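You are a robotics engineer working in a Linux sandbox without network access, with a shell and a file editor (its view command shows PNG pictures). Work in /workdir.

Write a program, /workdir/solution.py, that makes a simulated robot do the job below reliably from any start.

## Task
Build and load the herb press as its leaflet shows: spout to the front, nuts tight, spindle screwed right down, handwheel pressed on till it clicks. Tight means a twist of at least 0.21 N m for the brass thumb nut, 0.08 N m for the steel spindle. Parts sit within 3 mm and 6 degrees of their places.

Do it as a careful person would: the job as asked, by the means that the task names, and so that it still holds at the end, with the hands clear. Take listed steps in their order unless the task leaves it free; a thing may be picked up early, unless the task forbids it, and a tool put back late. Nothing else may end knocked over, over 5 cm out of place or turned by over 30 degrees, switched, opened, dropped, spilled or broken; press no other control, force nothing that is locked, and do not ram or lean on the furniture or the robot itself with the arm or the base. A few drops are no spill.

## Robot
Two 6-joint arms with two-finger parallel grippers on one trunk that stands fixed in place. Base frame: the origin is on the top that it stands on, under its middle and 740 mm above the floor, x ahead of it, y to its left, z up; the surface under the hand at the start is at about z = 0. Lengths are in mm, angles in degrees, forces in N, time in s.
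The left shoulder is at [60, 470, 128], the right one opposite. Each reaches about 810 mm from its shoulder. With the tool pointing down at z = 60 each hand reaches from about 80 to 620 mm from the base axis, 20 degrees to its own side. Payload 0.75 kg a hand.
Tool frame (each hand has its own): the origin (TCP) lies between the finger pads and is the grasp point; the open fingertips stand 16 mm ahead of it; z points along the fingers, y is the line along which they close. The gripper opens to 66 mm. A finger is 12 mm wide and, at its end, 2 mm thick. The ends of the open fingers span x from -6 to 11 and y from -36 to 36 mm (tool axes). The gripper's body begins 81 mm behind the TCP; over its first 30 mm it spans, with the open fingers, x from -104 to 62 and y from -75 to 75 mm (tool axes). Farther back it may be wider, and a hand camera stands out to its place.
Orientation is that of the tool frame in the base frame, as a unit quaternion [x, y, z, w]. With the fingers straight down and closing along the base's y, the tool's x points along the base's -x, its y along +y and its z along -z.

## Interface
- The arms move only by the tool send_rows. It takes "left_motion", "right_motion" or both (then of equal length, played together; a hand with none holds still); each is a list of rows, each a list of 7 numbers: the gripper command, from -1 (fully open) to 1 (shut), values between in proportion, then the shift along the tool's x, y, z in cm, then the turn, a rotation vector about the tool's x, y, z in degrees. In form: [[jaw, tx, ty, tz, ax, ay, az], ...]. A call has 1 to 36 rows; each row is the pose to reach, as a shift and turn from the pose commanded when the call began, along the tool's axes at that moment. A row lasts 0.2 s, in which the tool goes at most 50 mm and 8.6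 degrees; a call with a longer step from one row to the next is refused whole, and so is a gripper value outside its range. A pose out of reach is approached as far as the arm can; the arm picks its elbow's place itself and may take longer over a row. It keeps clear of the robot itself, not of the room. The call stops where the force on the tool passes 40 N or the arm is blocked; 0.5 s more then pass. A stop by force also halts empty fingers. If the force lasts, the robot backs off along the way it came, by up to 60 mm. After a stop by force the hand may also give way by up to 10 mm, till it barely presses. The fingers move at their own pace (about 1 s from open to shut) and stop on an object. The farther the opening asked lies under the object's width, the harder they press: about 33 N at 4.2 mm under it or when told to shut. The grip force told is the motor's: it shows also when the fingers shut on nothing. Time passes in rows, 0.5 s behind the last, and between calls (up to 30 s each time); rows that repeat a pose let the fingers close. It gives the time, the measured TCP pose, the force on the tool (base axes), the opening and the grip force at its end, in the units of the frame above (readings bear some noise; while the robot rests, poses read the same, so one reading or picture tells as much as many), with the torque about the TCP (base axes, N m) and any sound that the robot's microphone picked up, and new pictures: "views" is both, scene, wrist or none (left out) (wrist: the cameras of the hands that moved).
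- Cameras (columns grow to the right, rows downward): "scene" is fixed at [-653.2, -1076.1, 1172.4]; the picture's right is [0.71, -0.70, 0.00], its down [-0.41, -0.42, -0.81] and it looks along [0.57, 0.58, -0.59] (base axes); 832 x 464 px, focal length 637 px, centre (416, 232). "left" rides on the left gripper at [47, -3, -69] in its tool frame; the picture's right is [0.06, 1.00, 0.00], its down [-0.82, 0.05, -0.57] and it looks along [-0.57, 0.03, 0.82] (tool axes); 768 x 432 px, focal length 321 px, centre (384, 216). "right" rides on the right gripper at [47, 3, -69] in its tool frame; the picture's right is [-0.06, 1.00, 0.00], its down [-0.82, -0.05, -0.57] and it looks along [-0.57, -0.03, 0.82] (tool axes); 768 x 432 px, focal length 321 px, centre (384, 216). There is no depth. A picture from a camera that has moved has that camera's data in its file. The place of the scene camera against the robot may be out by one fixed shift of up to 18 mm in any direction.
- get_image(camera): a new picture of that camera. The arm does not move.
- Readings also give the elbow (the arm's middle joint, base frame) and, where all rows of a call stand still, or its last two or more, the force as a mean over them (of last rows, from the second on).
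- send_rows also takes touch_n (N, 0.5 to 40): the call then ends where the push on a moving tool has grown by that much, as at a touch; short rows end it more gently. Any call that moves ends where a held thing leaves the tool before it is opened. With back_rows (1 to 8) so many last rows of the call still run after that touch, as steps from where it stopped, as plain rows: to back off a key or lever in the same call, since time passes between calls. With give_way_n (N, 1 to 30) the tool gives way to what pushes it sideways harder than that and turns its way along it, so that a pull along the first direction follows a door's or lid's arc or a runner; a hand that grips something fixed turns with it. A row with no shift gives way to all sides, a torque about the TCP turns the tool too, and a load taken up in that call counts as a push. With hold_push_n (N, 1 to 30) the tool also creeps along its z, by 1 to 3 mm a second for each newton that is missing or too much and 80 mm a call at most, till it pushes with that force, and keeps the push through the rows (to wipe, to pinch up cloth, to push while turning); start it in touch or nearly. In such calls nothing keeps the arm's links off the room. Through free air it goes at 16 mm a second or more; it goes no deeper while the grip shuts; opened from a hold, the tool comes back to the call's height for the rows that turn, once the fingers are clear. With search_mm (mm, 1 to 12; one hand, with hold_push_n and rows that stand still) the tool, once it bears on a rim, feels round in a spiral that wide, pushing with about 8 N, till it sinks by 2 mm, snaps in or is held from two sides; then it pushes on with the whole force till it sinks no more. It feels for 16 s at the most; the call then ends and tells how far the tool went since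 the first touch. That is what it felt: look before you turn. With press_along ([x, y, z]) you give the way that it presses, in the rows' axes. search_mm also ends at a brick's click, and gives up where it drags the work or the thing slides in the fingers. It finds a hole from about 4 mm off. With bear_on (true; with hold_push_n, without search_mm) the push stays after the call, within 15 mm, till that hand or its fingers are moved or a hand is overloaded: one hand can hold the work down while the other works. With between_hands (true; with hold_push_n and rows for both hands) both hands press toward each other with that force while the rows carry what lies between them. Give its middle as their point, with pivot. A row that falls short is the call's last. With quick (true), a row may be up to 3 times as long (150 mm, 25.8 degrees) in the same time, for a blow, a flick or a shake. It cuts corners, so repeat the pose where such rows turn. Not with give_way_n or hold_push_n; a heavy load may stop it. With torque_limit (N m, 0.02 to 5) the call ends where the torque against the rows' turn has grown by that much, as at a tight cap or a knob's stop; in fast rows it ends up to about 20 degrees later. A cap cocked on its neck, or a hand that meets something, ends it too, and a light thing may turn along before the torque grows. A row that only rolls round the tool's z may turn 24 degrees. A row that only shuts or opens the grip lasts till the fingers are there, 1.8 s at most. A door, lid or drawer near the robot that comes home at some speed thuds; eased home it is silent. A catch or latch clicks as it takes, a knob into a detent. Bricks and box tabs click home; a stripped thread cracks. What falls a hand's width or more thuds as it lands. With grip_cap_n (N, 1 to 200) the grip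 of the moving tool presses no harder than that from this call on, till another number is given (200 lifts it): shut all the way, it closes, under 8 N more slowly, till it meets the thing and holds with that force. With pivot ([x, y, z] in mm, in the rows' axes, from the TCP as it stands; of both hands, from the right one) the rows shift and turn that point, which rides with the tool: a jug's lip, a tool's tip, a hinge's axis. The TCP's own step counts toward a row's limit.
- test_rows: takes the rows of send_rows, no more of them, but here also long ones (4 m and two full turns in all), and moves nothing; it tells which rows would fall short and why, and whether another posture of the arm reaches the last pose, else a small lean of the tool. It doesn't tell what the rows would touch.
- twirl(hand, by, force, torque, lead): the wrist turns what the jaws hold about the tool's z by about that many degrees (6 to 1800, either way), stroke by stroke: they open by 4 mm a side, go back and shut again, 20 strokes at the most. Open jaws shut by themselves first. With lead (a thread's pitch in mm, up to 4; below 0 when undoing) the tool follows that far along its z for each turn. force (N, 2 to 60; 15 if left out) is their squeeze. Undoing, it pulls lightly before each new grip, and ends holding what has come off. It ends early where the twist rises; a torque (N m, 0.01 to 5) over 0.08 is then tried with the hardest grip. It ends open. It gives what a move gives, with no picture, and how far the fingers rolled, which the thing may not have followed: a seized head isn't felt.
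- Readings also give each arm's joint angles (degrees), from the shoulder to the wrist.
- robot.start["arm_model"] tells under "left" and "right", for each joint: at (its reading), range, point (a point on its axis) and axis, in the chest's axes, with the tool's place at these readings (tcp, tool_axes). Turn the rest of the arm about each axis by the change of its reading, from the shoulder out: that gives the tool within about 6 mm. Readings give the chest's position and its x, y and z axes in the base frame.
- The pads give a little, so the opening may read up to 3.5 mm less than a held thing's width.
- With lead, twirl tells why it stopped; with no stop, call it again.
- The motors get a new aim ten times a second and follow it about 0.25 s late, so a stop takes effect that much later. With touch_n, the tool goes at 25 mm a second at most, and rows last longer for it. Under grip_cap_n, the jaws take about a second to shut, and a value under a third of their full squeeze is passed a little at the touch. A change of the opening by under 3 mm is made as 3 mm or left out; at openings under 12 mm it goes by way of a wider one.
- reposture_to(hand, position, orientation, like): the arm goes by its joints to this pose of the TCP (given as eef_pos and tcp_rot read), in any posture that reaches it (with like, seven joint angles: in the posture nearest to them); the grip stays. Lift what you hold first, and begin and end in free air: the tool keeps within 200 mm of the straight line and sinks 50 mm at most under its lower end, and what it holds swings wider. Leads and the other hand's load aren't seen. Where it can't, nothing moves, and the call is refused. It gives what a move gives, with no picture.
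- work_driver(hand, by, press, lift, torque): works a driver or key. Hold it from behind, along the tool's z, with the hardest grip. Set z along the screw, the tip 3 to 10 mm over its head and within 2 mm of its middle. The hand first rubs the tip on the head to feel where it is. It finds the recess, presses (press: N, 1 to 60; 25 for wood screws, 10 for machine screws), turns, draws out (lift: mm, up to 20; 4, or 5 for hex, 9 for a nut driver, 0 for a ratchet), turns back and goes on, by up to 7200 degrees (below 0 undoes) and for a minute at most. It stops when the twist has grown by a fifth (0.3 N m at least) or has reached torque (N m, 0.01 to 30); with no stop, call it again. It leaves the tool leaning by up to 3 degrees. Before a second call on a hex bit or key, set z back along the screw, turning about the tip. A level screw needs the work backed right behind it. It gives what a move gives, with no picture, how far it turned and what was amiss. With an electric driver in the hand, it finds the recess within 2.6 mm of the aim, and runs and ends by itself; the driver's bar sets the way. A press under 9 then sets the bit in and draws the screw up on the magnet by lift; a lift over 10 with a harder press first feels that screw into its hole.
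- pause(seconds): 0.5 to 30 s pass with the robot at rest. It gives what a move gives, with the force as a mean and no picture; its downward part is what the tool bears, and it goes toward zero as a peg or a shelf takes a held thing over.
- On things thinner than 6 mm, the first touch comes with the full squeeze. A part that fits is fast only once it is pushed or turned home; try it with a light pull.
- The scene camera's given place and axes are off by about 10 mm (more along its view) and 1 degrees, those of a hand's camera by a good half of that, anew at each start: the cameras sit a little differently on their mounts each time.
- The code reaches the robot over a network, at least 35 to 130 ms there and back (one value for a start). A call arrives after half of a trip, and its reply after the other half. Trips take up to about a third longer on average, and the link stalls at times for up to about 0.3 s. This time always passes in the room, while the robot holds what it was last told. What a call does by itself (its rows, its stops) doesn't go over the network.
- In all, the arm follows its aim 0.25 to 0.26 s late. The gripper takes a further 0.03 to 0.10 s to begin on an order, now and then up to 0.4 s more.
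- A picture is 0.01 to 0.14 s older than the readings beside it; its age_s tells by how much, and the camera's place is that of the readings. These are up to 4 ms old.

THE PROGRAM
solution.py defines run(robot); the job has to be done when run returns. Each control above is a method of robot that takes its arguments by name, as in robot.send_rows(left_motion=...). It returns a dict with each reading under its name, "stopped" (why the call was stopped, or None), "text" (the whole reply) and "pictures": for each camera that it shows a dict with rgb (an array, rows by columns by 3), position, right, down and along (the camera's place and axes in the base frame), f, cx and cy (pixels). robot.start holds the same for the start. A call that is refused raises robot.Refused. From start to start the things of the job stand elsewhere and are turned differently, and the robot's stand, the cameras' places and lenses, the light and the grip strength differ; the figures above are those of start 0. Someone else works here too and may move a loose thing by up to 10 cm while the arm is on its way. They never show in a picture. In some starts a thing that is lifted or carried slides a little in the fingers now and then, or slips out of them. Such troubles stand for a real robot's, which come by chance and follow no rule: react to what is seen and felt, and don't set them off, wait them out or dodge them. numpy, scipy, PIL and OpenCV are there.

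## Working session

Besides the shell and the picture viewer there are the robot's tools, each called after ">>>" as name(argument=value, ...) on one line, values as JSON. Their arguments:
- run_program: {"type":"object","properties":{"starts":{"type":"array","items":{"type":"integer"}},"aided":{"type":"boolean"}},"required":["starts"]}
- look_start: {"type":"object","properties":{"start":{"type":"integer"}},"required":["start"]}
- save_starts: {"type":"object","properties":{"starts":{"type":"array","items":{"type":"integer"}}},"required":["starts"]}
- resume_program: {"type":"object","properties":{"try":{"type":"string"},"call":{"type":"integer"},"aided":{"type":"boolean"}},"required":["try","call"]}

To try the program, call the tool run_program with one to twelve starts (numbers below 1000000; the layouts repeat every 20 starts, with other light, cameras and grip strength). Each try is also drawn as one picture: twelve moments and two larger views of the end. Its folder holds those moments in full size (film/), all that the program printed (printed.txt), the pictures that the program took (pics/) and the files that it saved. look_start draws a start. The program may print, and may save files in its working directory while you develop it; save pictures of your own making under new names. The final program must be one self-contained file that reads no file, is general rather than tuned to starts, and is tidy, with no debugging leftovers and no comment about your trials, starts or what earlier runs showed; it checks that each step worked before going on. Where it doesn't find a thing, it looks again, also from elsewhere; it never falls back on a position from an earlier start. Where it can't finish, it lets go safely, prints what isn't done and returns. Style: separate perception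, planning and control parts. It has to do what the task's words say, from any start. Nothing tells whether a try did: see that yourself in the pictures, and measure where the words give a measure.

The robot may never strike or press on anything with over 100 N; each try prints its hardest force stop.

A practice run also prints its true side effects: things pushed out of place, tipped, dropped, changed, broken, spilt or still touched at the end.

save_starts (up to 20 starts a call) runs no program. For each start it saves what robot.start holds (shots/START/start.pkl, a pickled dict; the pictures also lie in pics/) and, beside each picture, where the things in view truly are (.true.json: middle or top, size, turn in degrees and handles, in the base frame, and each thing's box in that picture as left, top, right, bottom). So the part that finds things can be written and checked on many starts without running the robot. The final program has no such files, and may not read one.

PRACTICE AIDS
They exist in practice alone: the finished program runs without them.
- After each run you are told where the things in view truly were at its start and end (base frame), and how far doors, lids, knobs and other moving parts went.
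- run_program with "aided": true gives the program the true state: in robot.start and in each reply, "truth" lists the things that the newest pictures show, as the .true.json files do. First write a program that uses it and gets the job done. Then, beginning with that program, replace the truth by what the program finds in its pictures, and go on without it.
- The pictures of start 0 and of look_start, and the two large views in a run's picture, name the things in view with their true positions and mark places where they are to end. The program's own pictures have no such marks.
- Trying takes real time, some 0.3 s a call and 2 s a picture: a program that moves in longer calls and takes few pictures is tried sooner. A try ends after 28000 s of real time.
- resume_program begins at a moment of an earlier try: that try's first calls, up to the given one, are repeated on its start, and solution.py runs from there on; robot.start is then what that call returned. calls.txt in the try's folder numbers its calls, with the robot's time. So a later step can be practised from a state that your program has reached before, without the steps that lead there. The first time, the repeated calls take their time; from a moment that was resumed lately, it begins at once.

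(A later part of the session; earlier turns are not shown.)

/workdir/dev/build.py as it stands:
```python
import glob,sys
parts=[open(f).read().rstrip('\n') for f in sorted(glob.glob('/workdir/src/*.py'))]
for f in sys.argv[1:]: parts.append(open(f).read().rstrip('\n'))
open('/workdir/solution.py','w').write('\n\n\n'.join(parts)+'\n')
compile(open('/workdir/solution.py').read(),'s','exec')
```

```bash
cd /workdir; cat src/f_skills.py src/g_job.py
```

```text
# ======================================================================================
# Control: picking, inserting, screwing and pressing
# ======================================================================================

class Worker:
    """The two arms and what they can do. One works while the other waits at its side."""

    SURVEY = ((130, 230, 270, 0, -6, 0), (240, 240, 280, 0, 0, 0), (340, 260, 280, 0, 5, 0),
              (420, 240, 290, 0, 20, 0), (340, 90, 290, -10, 25, 0), (290, 60, 260, -30, 0, 0),
              (170, 70, 260, -20, 0, 0), (340, 130, 250, -60, 0, -60), (330, 100, 240, -60, 0, 70))
    REST = (270, 450, 270, 0, 0, 0)
    SEARCH_SPOTS = tuple(itertools.product((30, 250, 470), (-400, -140, 140, 400), [0]))
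    FAR_VIEWS = ((260, 30, 0), (260, 30, 50), (260, 30, -50), (330, 40, 0), (300, 20, None))
    NEAR_VIEWS = ((170, 30, 45), (170, 30, -45), (180, 30, 0), (190, 30, 100), (190, 30, -100), (220, 40, None))
    CHECK_VIEWS = ((190, 12, None), (200, 30, 60), (200, 30, -60))
    INSPECTION_RISE, STROKE = 55.0, 160 * DEG
    NEAR_MISSES = ((0, 0), (0, 0), (-1, 0), (1, 0), (0, 1), (0, -1), (-1.4, 1.4), (1.4, -1.4), (1.4, 1.4), (-1.4, -1.4))

    def __init__(self, robot):
        self.arms = [Arm(robot, side) for side in ("left", "right")]
        self.scene = self.planner = self.hold = None
        self.busy = None

    # ---- getting about

    @staticmethod
    def station(arm, x, y, z, yaw, pitch, roll):
        """A pose of the left tool, mirrored for the right."""
        side = np.sign(arm.linkage.shoulder[1])
        axes = rot_z(side * yaw * DEG) @ rot_y(-pitch * DEG) @ FINGERS_DOWN @ rot_z(side * roll * DEG)
        return frame((x, side * y, z), axes)

    def travel(self, arm, tool):
        if self.busy not in (None, arm):
            self.rest(self.busy)
        self.busy = arm
        if not arm.swing(self.planner.route(arm, tool, self.hold), 0.5 if self.hold else 0.9):
            self.check_hold(arm)
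            raise Trouble(f"the {arm.side} arm did not get to where it was sent")

    def rest(self, arm):
        self.travel(arm, self.station(arm, *self.REST))
        self.busy = None

    def set_gap(self, arm, gap):
        """Opens or shuts empty fingers, after rising to where they have room for it."""
        if abs(gap - arm.gap) > 1:
            obstacles = Obstacles(self.scene)
            rise = next(rise for rise in itertools.count(0, 20) if obstacles.room(shifted(arm.pose, rise * UP)) > 6)
            if rise:
                self.travel(arm, shifted(arm.pose, rise * UP))
            arm.set_gap(gap)

    def look(self, arm):
        shot = arm.look()
        self.scene.sight(shot)
        return shot

    # ---- finding things

    def survey(self):
        """Looks over the table with both hands, and finds the base and the parts."""
        shots = {}
        self.arms[1].swing([self.arms[1].calibration.joints(self.station(self.arms[1], *self.REST))])
        for arm in self.arms:
            shots[arm] = []
            for station in self.SURVEY:
                arm.swing([arm.calibration.joints(self.station(arm, *station))])
                shots[arm].append(arm.look())
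            arm.swing([arm.calibration.joints(self.station(arm, *self.REST))])
        self.scene = first_scene([(arm.camera, shots[arm]) for arm in self.arms])
        self.planner = Planner(self.scene, self.arms)
        for thing in self.scene.things:
            if thing.lost:
                with contextlib.suppress(Trouble):
                    self.search(thing)
                self.scene.table = TableMap(sum(shots.values(), []), self.scene.bodies())

    def nearest_arms(self, point):
        return sorted(self.arms, key=lambda arm: np.linalg.norm(point - arm.linkage.shoulder) - 90 * (arm is self.busy))

    def view(self, arm, point, distance, slant, heading=None):
        """A shot of a point; None if the hand can't get to such a view of it."""
        tool = self.planner.viewpoint(arm, point, distance, slant * DEG, heading)
        if tool is None:
            return None
        try:
            self.travel(arm, tool)
        except Trouble:
            return None
        return self.look(arm)

    def views(self, point, choices, count=2):
        """So many shots of a point, from the first of these views that a hand can get to."""
        shots = (self.view(arm, point, *choice) for arm in self.nearest_arms(point) for choice in choices)
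        return list(itertools.islice(filter(None, shots), count))

    def search(self, thing):
        """Looks for a thing around where it was last and then all over the table, and closely at what seems to be it."""
        known, table = self.scene.bodies(thing) + ROBOT_BODIES, self.scene.table
        best, likeliest, shots = 0.0, thing.pose, []
        spot = thing.middle * [1, 1, 0]
        for arm in self.arms:
            self.set_gap(arm, FULL_GAP)
        for centre in [spot, *sorted(np.array(self.SEARCH_SPOTS), key=lambda other: np.linalg.norm(other - spot))]:
            shots += self.views(centre, self.FAR_VIEWS)
            for _ in range(2):
                score, thing.pose = find_stray(shots, thing, known, table, centre, 170)
                if score < 0.26:
                    break
                thing.lost = False
                shots += self.views(thing.middle, self.NEAR_VIEWS)
                score, thing.pose = find_stray(shots, thing, known, table, thing.middle, 45 + thing.kind.span)
                if score > 0.35:
                    return
                thing.lost = True
                if score > best:
                    best, likeliest = score, thing.pose
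        thing.pose, thing.lost = likeliest, best < 0.26
        if thing.lost:
            raise Trouble(f"the {thing.kind.name} was not found")

    def check_place(self, thing, place):
        """Makes sure, from more sides if need be, that a thing sits at a place."""
        arm, kind, seen = self.busy, thing.kind, None
        wanted = Thing(kind, place)
        thing.pose, thing.lost = place, False
        others = (self.view(arm, wanted.top, *view) for view in self.CHECK_VIEWS)
        for shot in filter(None, itertools.chain([] if kind is PAN else [self.look(arm)], others)):
            if kind in (BAG, DIVIDER):
                if self.scene.shows_inside(shot, thing):
                    return
                continue
            pose = self.scene.locate(shot, thing, (1.8, 1.8, 1.8), (1, 1, 1 if kind.round else 3))
            if pose is not None:
                seen = Thing(kind, pose)
                turn = np.linalg.norm(twist_between(place, pose)[3:] * [1, 1, not kind.round])
                if np.linalg.norm(seen.top - wanted.top) < 3 and turn < 3.5 * DEG:
                    thing.pose = pose
                    return
        if seen is None:
            raise Lost(thing, "is not in its place")
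        thing.pose = seen.pose
        raise Trouble(f"the {kind.name} sits badly")

    # ---- picking

    def approach(self, thing, move, hover):
        """Brings the open fingers to above a thing, looking at it on the way; gives the tool's pose for the grasp."""
        arm, grasp, kind = move.arm, move.grasp, thing.kind
        obstacles = Obstacles(self.scene, thing)
        _, pose = self.planner.best_twin(arm, kind, thing.pose, grasp.pose, grasp.width, obstacles, 12)
        if pose is None:
            raise Trouble(f"the {kind.name} can't be reached")
        thing.pose, tool = pose, pose @ grasp.pose
        _, gap = obstacles.cost(tool, grasp.width)
        depth = thing.body.bounds[1][2] - Body(finger_shape(round(gap)), tool).bounds[0][2]
        self.set_gap(arm, gap)
        self.travel(arm, shifted(tool, (depth + 28) * UP))
        for shift in ((3, 3, 1.5), (1, 1, 0.8)):
            upright = kind.round and plumb(thing.pose)
            seen = self.scene.locate(self.look(arm), thing, shift, (0.2, 0.2, 0.1 if upright else 1.5 * shift[0]))
            if seen is None:
                raise Lost(thing, "is not where it was")
            thing.pose, tool = seen, seen @ grasp.pose
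            arm.align(shifted(tool, depth * UP), FINGERTIPS, hover, across=1.8, turn=1.5, tries=3)
        return tool

    def pick(self, thing, move):
        arm, grasp = move.arm, move.grasp
        self.planner.failures[thing, arm, grasp] += 1
        tool, gap = self.approach(thing, move, 5), arm.gap
        arm.align(tool, FINGERTIPS, 4, across=0.6 if thing.kind in (NUT, SPINDLE) else 1.2, turn=0.7, tries=5)
        short = arm.dip(FINGERTIPS, carry(tool, FINGERTIPS)[2])
        hold = Hold(thing, grasp, arm.pose)
        if short > 3 or not self._shut_on(arm, grasp):
            arm.set_gap(gap)
            self.withdraw(arm, thing)
            raise Lost(thing, "was missed by the fingers")
        self.planner.failures[thing, arm, grasp] = 0
        self.hold = hold

    @staticmethod
    def _shut_on(arm, grasp):
        arm.set_gap(0)
        return -4.5 < arm.gap - grasp.width < 3

    def lift(self, arm):
        """Draws the held thing up, clear of whatever peg or hole it stood on, and sees how it sits."""
        arm.glide(shifted(arm.pose, (self.hold.thing.kind.seat + 18) * UP), step=12)
        self.watch_hold(arm)

    def check_hold(self, arm):
        """Makes sure that what the hand held is still in it."""
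        hold = self.hold
        if hold is not None:
            hold.thing.pose = arm.pose @ hold.grip
            if arm.gap < max(hold.grasp.width - 6, 0.8) or "left the tool" in arm.heard:
                self.hold = None
                raise Lost(hold.thing, "slipped from the fingers")

    # ---- placing

    def bring(self, arm, goal, entry, leeway=0.0):
        """Carries the held thing to above its goal, over which it may be let go by some leeway.

        Gives the twin of the goal that it faces.
        """
        hold, kind = self.hold, self.hold.thing.kind
        _, goal = self.planner.best_twin(arm, kind, shifted(goal, leeway * UP), inverse(hold.grip), hold.grasp.width,
                                         Obstacles(self.scene, hold.thing), entry + 4 - goal[2, 3])
        if goal is None:
            raise Trouble(f"the {kind.name} can't be brought to its place as it is held")
        goal = shifted(goal, -leeway * UP)
        self.travel(arm, hold.tool_for(shifted(goal, (entry + self.INSPECTION_RISE - goal[2, 3]) * UP)))
        return goal

    def watch_hold(self, arm):
        self.check_hold(arm)
        self.hold.measure(self.look(arm))

    def steer(self, arm, pose, across=0.5):
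        """Brings the held thing to just above a pose, from where it can dip down to it."""
        hold = self.hold
        turn = max(across, 0.35 if hold.thing.kind is BEAM else 0.7)
        arm.align(hold.tool_for(pose), hold.foot, 4.5, across, turn)
        self.check_hold(arm)

    def lower(self, arm, goal):
        """Lowers the held thing straight down to a goal; tells whether it got there."""
        hold = self.hold
        while True:
            level = max(goal[2, 3], arm.height(hold.foot) - 20)
            if arm.height(hold.foot) > level + 6:
                arm.glide(hold.tool_for(shifted(goal, (level + 2 - goal[2, 3]) * UP)), step=4, learn=0)
            short = arm.dip(hold.foot, level, within=0.5 if level == goal[2, 3] else 4)
            self.check_hold(arm)
            if short > 4 or level == goal[2, 3]:
                return short < 2.2

    def insert(self, arm, goal, entry):
        """Finds the way into a fit from above it, and lowers the held thing to its goal."""
        for attempt, miss in enumerate(self.NEAR_MISSES):
            mouth = shifted(goal, (*miss, entry - 1 - goal[2, 3]))
            if attempt % 2 == 0:
                self.inspect(arm, mouth)
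            self.steer(arm, mouth, 2.0)
            if self.hold.seems_to_have_slid(self.look(arm)):
                self.inspect(arm, mouth)
            self.steer(arm, mouth)
            inside = max(entry - 6, goal[2, 3])
            if arm.dip(self.hold.foot, inside) < 2.2 and (inside == goal[2, 3] or self.lower(arm, goal)):
                return
            arm.glide(self.hold.tool_for(shifted(mouth, 8 * UP)), step=8)
        raise Trouble(f"the {self.hold.thing.kind.name} does not go into its place")

    def inspect(self, arm, mouth):
        """Looks at the held thing from so high up that what it goes into isn't behind it in the picture."""
        if arm.height(self.hold.foot) < mouth[2, 3] + self.INSPECTION_RISE - 15:
            arm.glide(self.hold.tool_for(shifted(mouth, self.INSPECTION_RISE * UP)))
        self.watch_hold(arm)

    def let_go(self, arm):
        """Opens the fingers and draws the hand back."""
        hold, self.hold = self.hold, None
        hold.thing.pose = arm.pose @ hold.grip
        arm.set_gap(min(hold.grasp.width + 9, Obstacles(self.scene, hold.thing).cost(arm.pose, hold.grasp.width)[1]))
        self.withdraw(arm, hold.thing)

    def withdraw(self, arm, thing):
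        depth = thing.body.bounds[1][2] - Body(finger_shape(round(arm.gap)), arm.pose).bounds[0][2]
        if thing.kind is PILLAR and thing.pose[2, 3] > 6:
            depth += ROD_TOP - BEAM_TOP + 18
        arm.renew_aim()
        arm.glide(shifted(arm.pose, (max(depth, 0) + 22) * UP), step=8)

    def put_down(self, arm, goal):
        """Stands the held thing on the table."""
        thing = self.hold.thing
        goal = self.bring(arm, goal, goal[2, 3], leeway=4)
        self.watch_hold(arm)
        self.steer(arm, goal, 2.0)
        arm.dip(self.hold.foot, goal[2, 3] - 1.5, press=3)
        self.let_go(arm)
        thing.pose = goal

    def empty_hands(self):
        """Puts back where it came from what a hand still holds."""
        if self.hold is not None:
            arm, thing, origin = self.busy, self.hold.thing, self.hold.origin
            entry = origin[2, 3] + thing.kind.seat
            self.watch_hold(arm)
            self.insert(arm, self.bring(arm, origin, entry, leeway=4), entry)
            self.let_go(arm)

    def stand_clear(self):
        """Lets go of what is still held, once it bears on something, and takes the hands to the sides."""
        try:
            self.empty_hands()
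        except Trouble:
            if self.hold is not None:
                arm = self.busy
                while arm.height(self.hold.foot) > 0 and arm.dip(self.hold.foot, arm.height(self.hold.foot) - 8, 3) < 4:
                    pass
                self.let_go(arm)
        if self.busy is not None:
            self.rest(self.busy)

    # ---- screwing and pressing

    def screw(self, thing, pitch, twist):
        """Runs a thing down its thread, stroke by stroke, till it has taken this twist in two grips running."""
        move = self.planner.regrasp(thing, 9 * DEG)
        arm, sink, tight = move.arm, pitch * self.STROKE / np.pi, 0
        self.pick(thing, move)
        self.hold = None
        for _ in range(30):
            if tight or not arm.roll(self.STROKE, 10, sink, torque_limit=0.1):
                tight = tight + 1 if self._tighten(arm, twist) else 0
            else:
                thing.pose = shifted(thing.pose, -sink * UP)
            arm.set_gap(move.grasp.width + 11)
            if tight == 2 or not self._regrip(arm, thing, move.grasp):
                break
        arm.set_gap(move.grasp.width + 11)
        self.withdraw(arm, thing)
        if tight < 2:
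            raise Trouble(f"the {thing.kind.name} is not tight")

    def _regrip(self, arm, thing, grasp):
        """Turns the open fingers back round a thing and shuts them on it where it now is; tells whether they hold it."""
        arm.renew_aim()
        if not arm.roll(-self.STROKE, 22):
            return False
        seen = self.scene.locate(self.look(arm), thing, (0.4, 0.4, 1.5), (0.1, 0.1, 0.1))
        if seen is not None:
            thing.pose = shifted(thing.pose, (seen[2, 3] - thing.pose[2, 3]) * UP)
        pinch, goal = carry(inverse(grasp.pose), grasp.pinch), carry(thing.pose, grasp.pinch)
        miss = goal - carry(arm.pose, pinch)
        if np.linalg.norm(miss[:2]) > 2.2 or miss[2] > 2.2:
            arm.align(shifted(arm.pose, miss), pinch, 1.5, across=1.0, turn=1.5, tries=3)
        arm.dip(pinch, goal[2], within=1.2, press=2)
        return self._shut_on(arm, grasp) and np.linalg.norm((goal - carry(arm.pose, pinch))[:2]) < 4.5

    def _tighten(self, arm, twist):
        """Turns on by small steps; tells whether the twist came to well above the one asked."""
        enough, last, most, slipping = max(twist + 0.06, 0.18), 0.0, 0.0, 0
        for count in range(14):
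            if most > twist + 0.11 or slipping > 2 or (count > 6 and most < 0.11) or arm.q[5] > self.STROKE + 6 * DEG:
                break
            arm.roll(arm.q[5] + 3.5 * DEG, 4)
            last, mean = arm.twist, (last + arm.twist) / 2
            slipping = slipping + 1 if most > max(mean, enough) else 0
            most = max(most, mean)
        return most > enough

    def press(self, thing):
        """Pushes on a thing's top with shut fingers, harder and harder, till it clicks."""
        move = self.planner.regrasp(thing, 17 * DEG)
        arm, axes = move.arm, self.approach(thing, move, 14)[:3, :3]
        tip = np.array([3.4 - 4 * np.sign(axes[2, 0]), 0, FINGERTIP])
        clicks = arm.clicks
        arm.set_gap(0)
        arm.align(frame(thing.top - axes @ tip, axes), tip, 8, across=1.0, turn=1.5)
        arm.dip(tip, thing.top[2] - 2, press=3)
        touching = arm.aim
        for _ in range(12):
            if arm.clicks > clicks or arm.thrust > 34 or arm.reply["stopped"]:
                break
            arm.push(np.clip((38 - arm.thrust) / 4, 1.5, 5))
        arm.send([touching])
        self.withdraw(arm, thing)
        if arm.clicks == clicks:
            raise Trouble(f"the {thing.kind.name} does not click")
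# ======================================================================================
# The job
# ======================================================================================

TRIES = 12


def place_of(scene, step, height=None):
    """Where a step's part is to sit, or to be at a height: on the base's axes, centred on the part that takes it."""
    pose = scene.base @ frame((*step.place[:2], height or step.place[2]))
    if step.on is not None:
        under = scene.in_press(step.on)
        pose[:2, 3] = (under.top if under.kind in (CYLINDER, SPINDLE) else under.pose[:3, 3])[:2]
    return pose


def take_part(worker, things, goal, rise):
    """Takes up the handiest of these things so that it can reach a goal, by a stopover if need be."""
    for _ in range(4):
        plans = [(*worker.planner.carry(thing, goal, rise), thing) for thing in things]
        _, move, thing = min(plans, key=lambda plan: plan[0])
        worker.pick(thing, move)
        worker.lift(move.arm)
        if move.final:
            return move.arm, thing
        worker.put_down(move.arm, move.goal)
        things = [thing]
    raise Trouble(f"the {things[0].kind.name} can't be taken so that it reaches its place")


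def part_already_set(worker, step):
    """Looks for any lost part of a step's kind; gives the part that is in the step's place already, if there is one."""
    for thing in worker.scene.loose(step.kind):
        highest = step.release if step.twist else step.place[2]
        place = place_of(worker.scene, step, np.clip(thing.pose[2, 3], step.place[2], highest))
        if np.linalg.norm((thing.middle - place[:3, 3])[:2]) < 40:
            with contextlib.suppress(Trouble):
                worker.check_place(thing, place)
                return thing
        if thing.lost:
            worker.search(thing)
    return None


def set_part(worker, step):
    """Sets a step's part into its place, or onto the start of its thread; gives the part."""
    goal = place_of(worker.scene, step, step.release)
    arm, thing = take_part(worker, worker.scene.loose(step.kind), goal, step.entry + 6 - goal[2, 3])
    worker.insert(arm, worker.bring(arm, goal, step.entry), step.entry)
    worker.let_go(arm)
    worker.check_place(thing, goal if step.twist else place_of(worker.scene, step))
    return thing


def fit_part(worker, step):
    thing = part_already_set(worker, step) or set_part(worker, step)
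    if step.twist or step.kind is HANDWHEEL:
        if step.twist:
            worker.screw(thing, step.pitch, step.twist)
        else:
            worker.press(thing)
        worker.check_place(thing, place_of(worker.scene, step))
    worker.scene.fitted.append(thing)


def persist(action, worker, *arguments):
    """Does something, and begins it anew with empty hands whenever it goes wrong, up to a limit."""
    for left in reversed(range(TRIES)):
        try:
            worker.empty_hands()
            return action(worker, *arguments)
        except Trouble as trouble:
            if not left:
                raise
            print(f"Trying again: {trouble}.")


def run(robot):
    worker, steps = Worker(robot), list(LEAFLET)
    try:
        persist(Worker.survey, worker)
        while steps:
            persist(fit_part, worker, steps[0])
            del steps[0]
        print("The press is built and loaded.")
    except Trouble as trouble:
        print(f"Stopped: {trouble}. Not done: {', '.join(step.kind.name for step in steps)}.")
    try:
        worker.stand_clear()
    except Trouble as trouble:
        print(f"The hands could not be taken to the sides: {trouble}.")
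```

```bash
cd /workdir; export OMP_NUM_THREADS=1; python3 dev/build.py; cat dev/mock.py | head -80; ls scenes; nproc; free -g
```

```text
# logic-only test: python3 dev/mock.py [-l] layouts...
import sys,os,glob,pickle,time,traceback
G={'__name__':'sol'};sys.modules['sol']=type(sys)('sol');G=sys.modules['sol'].__dict__
for f in sorted(glob.glob('/workdir/src/*.py')): exec(compile(open(f).read(),f,'exec'),G)
globals().update({k:v for k,v in G.items() if not k.startswith('__')})
class Mock:
    class Refused(Exception): pass
    def __init__(s):
        s.L={h:Linkage((60,470*g,128)) for h,g in(('left',1),('right',-1))};s.tau=0;s.k=0;s.n=0;s.pics=0;s.t=0
        s.cmd={h:frame((300,110*g,275),FINGERS_DOWN) for h,g in(('left',1),('right',-1))};s.gap=dict(left=66.,right=66.);s.width=0
        s.start={**s.read(),'chest position':[0,0,128],'arm_model':{h:dict(point=[0,[60,470*g,0]]) for h,g in(('left',1),('right',-1))}}
    def read(s,text=''):
        s.n+=1;r=dict(stopped=None,text=text,clock=round(s.t))
        for h,L in s.L.items():
            q=L.solve(s.cmd[h]);assert abs(q[0])<77.5*DEG and abs(q[5])<175*DEG,(h,q/DEG)
            q=q+np.array([0,.35,.3,0,0,0])*DEG;P=L.forward(q)
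            r.update({h+'_joint angles':np.insert(q*([-1,1,1,-1,1,-1] if h=='left' else 1)/DEG,2,0).tolist(),h+'_eef_pos':P[:3,3],h+'_tcp_rot':Rotation.from_matrix(P[:3,:3]).as_quat(),h+'_finger_gap':s.gap[h],h+"_force":[0,0,0],h+"_grip_force":0,h+"_moment":[0,0,s.tau]})
        return r
    def send_rows(s,left_motion=None,right_motion=None,**k):
        h,m=('left',left_motion) if left_motion else('right',right_motion);r=m[-1];s.t+=.5+.2*len(m)
        for x in m[::2] if 'S' in ST else []:
            T=s.cmd[h]@frame(np.array(x[1:4])*10,rot_exp(np.array(x[4:])*DEG));p=s.L[h].chain(s.L[h].solve(T))[1]
            c=np.vstack([ST['S'].table.cloud]+[b.cloud for b in ST['S'].bodies(ST['W'].hold and ST['W'].hold.thing)]);d=cKDTree(np.linspace(p[2],p[3],30)).query(c[c[:,2]>70])[0].min()
            ST['fore']=min(ST.get('fore',(999,)),(round(d),out[-1] if out else ''))
        s.cmd[h]=s.cmd[h]@frame(np.array(r[1:4])*10,rot_exp(np.array(r[4:])*DEG));s.gap[h]=max((1-r[0])*33,s.width-1);r=s.read('snap' if s.gap[h]>0 or 1 else '')
        if 'torque_limit' in k:
            s.k+=1
            if s.k%4==0: s.tau=.5;r['stopped']='torque';s.cmd[h]=s.cmd[h]@frame(rotation=rot_z(-1));r.update({a:b for a,b in s.read().items() if a!='stopped'})
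        return r
    def reposture_to(s,hand,position,orientation,like=None): s.cmd[hand]=frame(position,Rotation.from_quat(orientation).as_matrix());return s.read()
    def get_image(s,camera): s.pics+=1;return {**s.read(),'pictures':{camera:dict(rgb=np.zeros((432,768,3),'u1'),f=321,cx=384,cy=216)}}
    def twirl(s,hand,**k): s.gap[hand]=s.width+8;return s.read(MOCK_TWIRL)
    def pause(s,seconds): return s.read()
MOCK_TWIRL='tight torque';ST={}
def load(n):
    B,T,M=pickle.load(open(f'/workdir/scenes/{n}.pkl','rb'));S=Scene(B);K={k.name:k for k in KIT};S.things=[Thing(K[a],p) for a,p in T];S.table=TableMap.__new__(TableMap);S.table.__dict__.update(M);return S
G['first_scene']=lambda sweeps:load(N);Scene.sight=lambda s,shot:False;Scene.locate=lambda s,shot,th,*a,**k:th.pose.copy()
Hold._fits=lambda s,shot:[Fit(np.eye(4),None,.6,.6,1,100)]*2
Arm._lead=lambda s,q,rising:-np.array([0,.35,.3,0,0,0])*DEG+np.where(rising,s.lead_trim[True],s.lead_trim[False])
_pick=Worker.pick
def pick(s,th,m,*a,**k):
    R.width=m.grasp.width;out.append(f'{th.kind.name.split()[-1][:4]}:{m.arm.side[0]}{m.grasp.lean/DEG:.0f}'+('' if m.final else f'@{m.goal[0,3]:.0f},{m.goal[1,3]:.0f}'));return _pick(s,th,m,*a,**k)
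Worker.pick=pick
Scene.shows_inside=lambda s,shot,th:True
G['find_stray']=lambda shots,lost,*a:(.6,lost.pose)
_fit=G['fit_part']
def fit(w,st):
    ST.update(S=w.scene,W=w)
    if '-s' in sys.argv: w.search(w.scene.loose(st.kind)[0])
    return _fit(w,st)
G['fit_part']=fit
if '-t' in sys.argv:
    G['_say']=lambda *a,**k:None
    exec(open('/workdir/dev/x_tip.py').read().replace("7:'drop'","7:1").replace("12:'drop',",""),G)
if '-f' in sys.argv:
    G['_say']=lambda *a,**k:None;exec(open('/workdir/dev/x_flip.py').read(),G);G['run']=G['_run']
if '-l' in sys.argv: os.chdir('/tmp');exec(compile(open('/workdir/dev/x_log.py').read(),'x_log','exec'),G)
for N in [a for a in sys.argv[1:] if a[0]!='-']:
    G.get('_did',set()).clear();ST.clear();R=Mock();out=[];t0=time.time()
    try: G['run'](R)
    except Exception: print(traceback.format_exc()[-900:])
    print(N,' '.join(out),ST.get('fore'),'calls',R.n,'cpu',round(time.time()-t0),flush=True)
1.pkl
10.pkl
13.pkl
14.pkl
15.pkl
16.pkl
17.pkl
2.pkl
3.pkl
6.pkl
r032_start7.pkl
r033_start20.pkl
r033_start23.pkl
r034_start21.pkl
r034_start28.pkl
r037_start4.pkl
r037_start5.pkl
r038_start15.pkl
r038_start2.pkl
r039_start13.pkl
r039_start6.pkl
1
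               total        used        free      shared  buff/cache   available
Mem:               3           0           3           0           0           3
Swap:              0           0           0
```

```bash
cd /workdir; cat dev/x_log.py dev/x_state.py dev/sm.sh dev/rs.sh; ls runs | tail -30; df -h /workdir | tail -1
```

```text
import pickle,time,traceback
_run=run
_L=open('trace.txt','w',buffering=1);_N=[0];_S={}
def _say(*a,**k): print(*a,file=_L,**k)
def _f(a,n=1): return '['+' '.join(f'{x:.{n}f}' for x in np.ravel(a))+']'
def _ps(P): return _f(P[:3,3]-_S.get('b',0))+_f(np.r_[P[0,2],P[1,2],yaw_of(P)]/DEG)
class _Robot:
    def __init__(s,r): s._r=r;s.start=r.start;s.Refused=r.Refused
    def __getattr__(s,n):
        f=getattr(s._r,n)
        def g(**k):
            _N[0]+=1;r=f(**k);_S['clock']=r.get('clock') or _S.get('clock')
            if 'truth' in r and n=='get_image':_S['truth']=r['truth']
            t=r['text']
            if n in('twirl',) or r.get('stopped') or 'short by' in t or any(w in t.lower() for w in('click','snap','thud','crack','sound','heard')):
                _say(f'   #{_N[0]} {n}',{a:b for a,b in k.items() if 'motion' not in a},'STOP' if r.get('stopped') else '',' | '.join(l for l in t.split('\n') if not l.startswith(('left_','right_','chest','clock')) and 'joints allow' not in l)[:700])
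            return r
        return g
def _wrap(cls,name,after,before=None):
    f=getattr(cls,name)
    def g(*a,**k):
        if before: before(*a,**k)
        r=f(*a,**k)
        if after: after(r,*a,**k)
        return r
    setattr(cls,name,g)
def _wrapf(name,after,before=None):
    f=globals()[name]
    def g(*a,**k):
        if before: before(*a,**k)
        r=f(*a,**k)
        if after: after(r,*a,**k)
        return r
    globals()[name]=g
_P=[];_fits=[]
def _tr(th):
    T=[t for t in _S.get('truth',[]) if t['name'].split()[-1]==th.kind.name.split()[-1]]
    if not T: return ''
    c=th.middle-(th.pose[:3,0]*10.5 if th.kind is PAN else 0);t=min(T,key=lambda t:np.linalg.norm(c-t['centre']))
    b=_S['b'];B=np.array([350,round(b[1]/50)*50,0])
    return f" err{_f(c-b-(t['centre']-B))} true{_f(t['centre']-B,0)} tilt {t['tilt']}"+('' if th.kind.round else f" yaw {t['yaw']}")
def _looked(r,arm):
    r.id=len(_P);_P.append(dict(n=_N[0],side=arm.side,q=r.q,gap=r.gap,f=r.focal,jpg=cv2.imencode('.jpg',r.rgb[:,:,::-1],[1,97,cv2.IMWRITE_JPEG_SAMPLING_FACTOR,cv2.IMWRITE_JPEG_SAMPLING_FACTOR_444])[1],shot=r,truth=_S.get('truth')))
    if len(_P)>44:
        _keep(_P[-4])
def _keep(p):
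    s=p.pop('shot',None)
    if s is not None: p.update(tool=s.tool,mount=s.camera.mount,wood=s.camera.wood)
def _scene(r,*a):
    _S['b']=r.base[:3,3].copy();_S['scene']=r;_say('base',_f(r.base[:3,3]),_f(yaw_of(r.base)/DEG))
    pickle.dump((r.base,[(t.kind.name,t.pose) for t in r.things],r.table.__dict__),open('scene.pkl','wb'))
    for t in r.things:_say('  ',t.kind.name,_ps(t.pose),'None' if t.lost else '')
def _note(shot):
    if 'scene' in _S and hasattr(shot,'id'):_P[shot.id]['things']=[(t.kind.name,t.pose.copy()) for t in _S['scene'].things]
def _sc():
    s=' '.join(f'{f.score:.2f}/{f.count}' for f in _fits[-3:]);_fits.clear();return s
_wrap(Arm,'look',_looked);_wrapf('first_scene',_scene);_wrapf('fit_bodies',lambda r,*a,**k:_fits.append(r))
_wrap(Scene,'sight',lambda r,s,shot:(_note(shot),_say(f'  #{_N[0]} pic{shot.id}',_sc(),_f(twist_between(_S['t0'],shot.tool)[:3]) if r else '',end='')),lambda s,shot:(_S.update(t0=shot.tool),_fits.clear()))
_wrap(Scene,'locate',lambda r,s,shot,th,*a,**k:_say('     locate',th.kind.name,_sc(),None if r is None else _ps(r)+_tr(Thing(th.kind,r))))
_wrap(Hold,'measure',lambda r,h,shot:(_note(shot),_say('     hold',r,_sc(),_f(twist_between(inverse(h.grasp.pose),h.grip)*[1,1,1,57,57,57]),_ps(h.thing.pose),_tr(h.thing))))
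_wrap(Hold,'seems_to_have_slid',lambda r,h,shot:(_note(shot),_say('     slid?',r,_sc(),_tr(Thing(h.thing.kind,shot.tool@h.grip)))))
_wrap(Worker,'pick',lambda r,w,th,m:_say(f'  #{_N[0]} gripped gap {m.arm.gap}',m.arm.reply[m.arm.side+'_grip_force'],_f(twist_between(inverse(w.hold.grasp.pose),w.hold.grip)*[1,1,1,57,57,57])),lambda w,th,m:_say(f'#{_N[0]} t={_S.get("clock")} PICK',th.kind.name,m.arm.side,round(m.grasp.lean/DEG),m.final,_ps(th.pose)))
def _al(r,arm,pose,point,*a,**k):
    now=arm.calibration.pose(arm._nodded(arm.q,point,carry(pose,point)[2]));_S['al']=carry(pose,point)
    _say(f'  #{_N[0]} align',r,'off',_f(np.r_[carry(now,point)-carry(pose,point),twist_between(pose,now)[3:]/DEG]),f'h{arm.height(point)-carry(pose,point)[2]:.1f}',_f(arm.q/DEG,0) if k.get('tries',8)==3 or a[1:2]==(2.0,) else '')
_wrap(Arm,'align',_al)
_wrap(Arm,'dip',lambda r,arm,point,z,*a,**k:_say(f'  #{_N[0]} dip to {z:.1f} short {r:.1f} xy',_f((carry(arm.pose,point)-_S['al'])[:2]),'F',arm.reply[arm.side+'_force']))
_A=[]
_wrap(Arm,'send',lambda r,arm,aims,**k:_A.append((_N[0],arm.side,_S['pre'],np.array(aims),arm.q.copy(),r)),lambda arm,aims,**k:_S.update(pre=(arm.aim.copy(),arm.q.copy())))
_wrap(Arm,'push',lambda r,arm,*a,**k:_say(f'     #{_N[0]} push',_ps(arm.pose),'F',arm.reply[arm.side+'_force']))
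_wrap(Arm,'roll',lambda r,arm,a,pace,*b,**k:_say(f' {arm.q[5]/DEG:.0f}:{arm.twist:.2f}',end='') if pace<5 else pace<20 and _say(f'  #{_N[0]} stroke',r,f'{arm.q[5]/DEG:.0f} {arm.twist:.2f} gap {arm.gap}',_f(arm.pose[:3,3]-_S['b']),'F',arm.reply[arm.side+'_force']))
_wrapf('find_stray',lambda r,sh,th,*a:_say('  find',len(sh),round(r[0],2),_ps(r[1]),round(tilt_of(r[1])/DEG),_tr(Thing(th.kind,r[1]))))
_wrapf('fit_part',None,lambda w,st:_say(f'==== #{_N[0]} t={_S.get("clock")}',st.kind.name))
def _inside(r,s,shot,th):
    p=Tube(16,th.kind.face,th.kind.face+.1).surface(3)+th.pose[:3,3];p=p[shot.sees(p,s.blockers(shot,th.middle,th))];t=shot.tones(p) if len(p) else np.zeros((1,3))
    _say('     inside',r,len(p),_f(np.median(t,0),2),_f([likeness(t,(*k.tone[:2],(-9,9))).mean() for k in(SIEVE,BAG,DIVIDER)],2),_tr(th))
_wrap(Scene,'shows_inside',_inside)
_wrap(Worker,'screw',lambda r,w,th,*a:_say(),lambda w,th,*a:_say(f'#{_N[0]} SCREW'))
_wrap(Worker,'_tighten',lambda r,*a:_say(' tight',r))
_wrap(Worker,'check_place',lambda r,w,th,p:_say('     CHECKED',_f(th.top-Thing(th.kind,p).top),_tr(th)))
_ti=Trouble.__init__
def _tinit(s,*a): _ti(s,*a);_say(f'  #{_N[0]} TROUBLE',*a)
Trouble.__init__=_tinit
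def run(robot):
    t0=time.time()
    try: _run(_Robot(robot))
    except Exception: _say(traceback.format_exc());print(traceback.format_exc().split(chr(10))[-2])
    for p in _P:_keep(p)
    pickle.dump(_A,open('aims.pkl','wb'))
    pickle.dump((_P,_S['scene'].base if 'scene' in _S else None),open('log.pkl','wb'));_say('end',_N[0],_S['clock'],round(time.time()-t0),round(time.process_time()))
import io,types
_G=globals()
def _named():
    d={('g',k):v for k,v in _G.items() if isinstance(v,(type,Kind,Shape)) and getattr(v,'__module__',None)==Kind.__module__}
    for k,v in list(_G.items()):
        if isinstance(v,Kind):
            d['s',k]=v.shape
            for i,g in enumerate(v.grasps): d['gr',k,i]=g
    for i,s in enumerate(LEAFLET): d['st',i]=s
    return d
def _save(name,obj):
    ids={id(v):k for k,v in _named().items()}
    class P(pickle.Pickler):
        def persistent_id(s,o):
            if isinstance(o,_Robot): return 'robot'
            if isinstance(o,np.ndarray) and o.dtype==np.uint8 and o.size>300000: return 'none'
            return ids.get(id(o))
    P(open(name,'wb')).dump((obj,_S['b']))
def _load(name,robot):
    d=_named();d['robot']=robot;d['none']=None
    class U(pickle.Unpickler):
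        def persistent_load(s,k): return d[k]
    obj,_S['b']=U(open(name,'rb')).load();_S.setdefault('clock',0);_S['al']=np.zeros(3)
    return obj
_wrapf('fit_part',None,lambda w,st:_save(f'state{_N[0]}.pkl',w))
#!/bin/bash
# sm.sh RUN : anomalies only
grep -E "^====|TROUBLE|STOP|heard|None|align False|inside|CHECKED|find|^end|Trace|Error|hold False|slid\? True|tight" /workdir/runs/$1/trace.txt | sed -E "s/ +/ /g; s/pic([0-9]+) [0-9.]+\/[0-9]+( \[[^]]*\])?/p\1/; s/; the commanded pose is now the measured one//; s/\[0.0 0.0 /[0 0 /; s/stops so far[^|]*\| //; s/stopped in //; s/ true\[[^]]*\]//; s/send_rows //; s/-?[0-9]+:(-?[0-9.]+)/\1/g; s/\{'torque_limit': 0.1\} STOP row [0-9]+ \([a-z]+ hand\): the torque grew by the amount asked/tq/" | awk '/^====/{printf "\n"} {printf "%s;", $0}' | cut -c1-${2:-900}; echo
#!/bin/bash
# rs.sh RUN : recovery summary
grep -E "^====|TROUBLE|find|PICK|hold False|None|CHECKED|Error|Trace|^end" /workdir/runs/$1/trace.txt | sed -E "s/#[0-9]+ pic([0-9]+) [0-9.]+\/[0-9]+( \[[^]]*\])?/p\1/g; s/ +/ /g; s/ true\[[^]]*\]//; s/find ([0-9]+) ([0-9.]+) \[[^]]*\]\[[^]]*\]/F \2/; s/#[0-9]+ t=[0-9.]+ PICK [a-z ]+ (l|r)(eft|ight) (-?[0-9]+) (T|F)[a-z]+ .*/PICK \1\3\4/; s/TROUBLE the/!!/; s/\[[^]]*\]\[[^]]*\]//" | awk '/^====/{printf "\n"} {printf "%s;", $0}' | cut -c1-${2:-1500}; echo
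026_start1
027_start1
028_start1
029_start1
030_start1
031_start1
032_start0
032_start13
032_start15
032_start2
032_start3
032_start4
032_start5
032_start7
032_start8
032_start9
033_start20
033_start23
034_start21
034_start28
035_start1
035_start6
036_start15
036_start2
037_start4
037_start5
038_start15
038_start2
039_start13
039_start6
/dev/vda        252G  5.0G   77G   7% /
```

```bash
cd /workdir; export OMP_NUM_THREADS=1; timeout 400 python3 dev/mock.py r039_start13 r038_start15 17 2>&1 | cut -c1-700; python3 dev/build.py dev/x_log.py dev/x_state.py
```

```text
The press is built and loaded.
r039_start13 pan:r30 siev:l0 cyli:l0 bag:l8 divi:l0 bag:l25 ram:r-35 pill:l0 pill:l0 cros:l8 nut:l-3 nut:l0 nut:l-3 nut:l0 spin:l60 spin:l0 hand:l0 (77, 'bag:l25') calls 524 cpu 10
The press is built and loaded.
r038_start15 pan:r0 siev:l8 cyli:r0 bag:r0 divi:l16 bag:r0 ram:r0 pill:l16 pill:l45 cros:r-16 nut:l3 nut:l0 nut:l8@215,-5 nut:r3 nut:r0 spin:l25 spin:r0 hand:l25 (109, 'siev:l8') calls 546 cpu 11
The press is built and loaded.
17 pan:l-10 siev:l0 cyli:l0 bag:l8 divi:l0 bag:r8@275,-5 bag:l0 ram:l-8 pill:l0 pill:l0 cros:l-8 nut:l-3 nut:l0 nut:l0 nut:l0 spin:l0 spin:l0 hand:l0 (104, 'bag:l8') calls 537 cpu 11
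```

>>> run_program(starts=[13,4], aided=true)

```text
start 13: the program ran to its end; ended at 1186 s after 768 calls; force stops 0; side effects: none; picture: runs/040_start13/film.png
truly, at the start (base frame, mm): drip pan middle [449.0, -179.0, 10.0], turned -88.0 degrees; brass sieve middle [347.0, 448.0, 27.0], turned -105.0 degrees; perforated cylinder middle [477.0, 230.0, 30.0], turned 124.0 degrees; herb bag middle [246.0, -76.0, 10.0], turned -77.0 degrees; white divider middle [326.0, 371.0, 25.0], turned -105.0 degrees; herb bag middle [477.0, -55.0, 10.0], turned 124.0 degrees; steel ram middle [593.0, -144.0, 15.0], turned 105.0 degrees; black pillar middle [479.0, 411.0, 59.0], turned -105.0 degrees; black pillar middle [464.0, 356.0, 59.0], turned -105.0 degrees; blue crossbeam middle [298.0, -6.0, 9.0], turned 0.0 degrees; brass thumb nut middle [418.0, 435.0, 18.0], turned -105.0 degrees; brass thumb nut middle [424.0, 382.0, 18.0], turned 161.0 degrees; steel spindle middle [384.0, 274.0, 11.0], turned 43.0 degrees; red handwheel middle [154.0, 293.0, 9.0], turned -33.0 degrees; green sprayer middle [280.0, -305.0, 46.0], turned -59.0 degrees; green sprayer middle [230.0, -305.0, 46.0], turned 34.0 degrees
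truly, at the end (base frame, mm): drip pan middle [340.0, 149.0, 24.0], turned -90.0 degrees; brass sieve middle [350.0, 149.0, 23.0], turned -152.0 degrees; perforated cylinder middle [115.0, 212.0, 25.0], turned -40.0 degrees; herb bag middle [345.0, 149.0, 33.0], turned -16.0 degrees; white divider middle [377.0, 142.0, 34.0], turned -108.0 degrees; herb bag middle [184.0, 222.0, 10.0], turned -9.0 degrees; steel ram middle [336.0, 148.0, 58.0], turned 164.0 degrees; black pillar middle [350.0, 78.0, 63.0], turned -151.0 degrees; black pillar middle [350.0, 223.0, 63.0], turned -136.0 degrees; blue crossbeam middle [349.0, 150.0, 121.0], turned -90.0 degrees; brass thumb nut middle [350.0, 78.0, 137.0], turned 176.0 degrees; brass thumb nut middle [350.0, 222.0, 137.0], turned 97.0 degrees; steel spindle middle [349.0, 150.0, 137.0], turned 5.0 degrees; red handwheel middle [349.0, 150.0, 173.0], turned -17.0 degrees; green sprayer middle [280.0, -405.0, 46.0], turned 3.0 degrees; green sprayer middle [230.0, -405.0, 46.0], turned 96.0 degrees
Trying again: the cylinder slipped from the fingers.
Trying again: the crossbeam slipped from the fingers.
The press is built and loaded.

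start 4: the program ran to its end; ended at 1547 s after 992 calls; force stops 0; side effects: none; picture: runs/040_start4/film.png
truly, at the start (base frame, mm): drip pan middle [245.0, -270.0, 10.0], turned -75.0 degrees; brass sieve middle [350.0, 254.0, 27.0], turned -91.0 degrees; perforated cylinder middle [475.0, -244.0, 30.0], turned 81.0 degrees; herb bag middle [473.0, -22.0, 10.0], turned -35.0 degrees; white divider middle [348.0, 174.0, 25.0], turned -91.0 degrees; herb bag middle [437.0, -384.0, 10.0], turned 149.0 degrees; steel ram middle [460.0, -170.0, 15.0], turned 88.0 degrees; black pillar middle [487.0, 252.0, 59.0], turned -91.0 degrees; black pillar middle [486.0, 195.0, 59.0], turned -91.0 degrees; blue crossbeam middle [156.0, -43.0, 9.0], turned -166.0 degrees; brass thumb nut middle [422.0, 260.0, 18.0], turned -91.0 degrees; brass thumb nut middle [421.0, 210.0, 18.0], turned -91.0 degrees; steel spindle middle [425.0, 103.0, 11.0], turned -86.0 degrees; red handwheel middle [229.0, 175.0, 9.0], turned -65.0 degrees; wooden parts board middle [411.0, 208.0, 20.0], turned -91.0 degrees; green sprayer middle [280.0, -505.0, 46.0], turned -59.0 degrees
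truly, at the end (base frame, mm): drip pan middle [339.0, -49.0, 24.0], turned -91.0 degrees; brass sieve middle [350.0, -48.0, 23.0], turned -91.0 degrees; perforated cylinder middle [350.0, -49.0, 53.0], turned 109.0 degrees; steel ram middle [349.0, -50.0, 83.0], turned -122.0 degrees; black pillar middle [349.0, 23.0, 63.0], turned -121.0 degrees; black pillar middle [350.0, -121.0, 63.0], turned -91.0 degrees; blue crossbeam middle [349.0, -50.0, 121.0], turned 90.0 degrees; brass thumb nut middle [350.0, 22.0, 137.0], turned -140.0 degrees; brass thumb nut middle [350.0, -122.0, 137.0], turned 174.0 degrees; steel spindle middle [349.0, -50.0, 137.0], turned -12.0 degrees; red handwheel middle [349.0, -50.0, 173.0], turned -35.0 degrees; green sprayer middle [280.0, -505.0, 46.0], turned -59.0 degrees; green sprayer middle [230.0, -505.0, 46.0], turned 34.0 degrees; green sprayer middle [280.0, -555.0, 46.0], turned -28.0 degrees; green sprayer middle [230.0, -555.0, 46.0], turned 65.0 degrees; green sprayer middle [280.0, -605.0, 46.0], turned 3.0 degrees
Trying again: the herb bag does not go into its place.
Trying again: the spindle is not where it was.
The press is built and loaded.
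```

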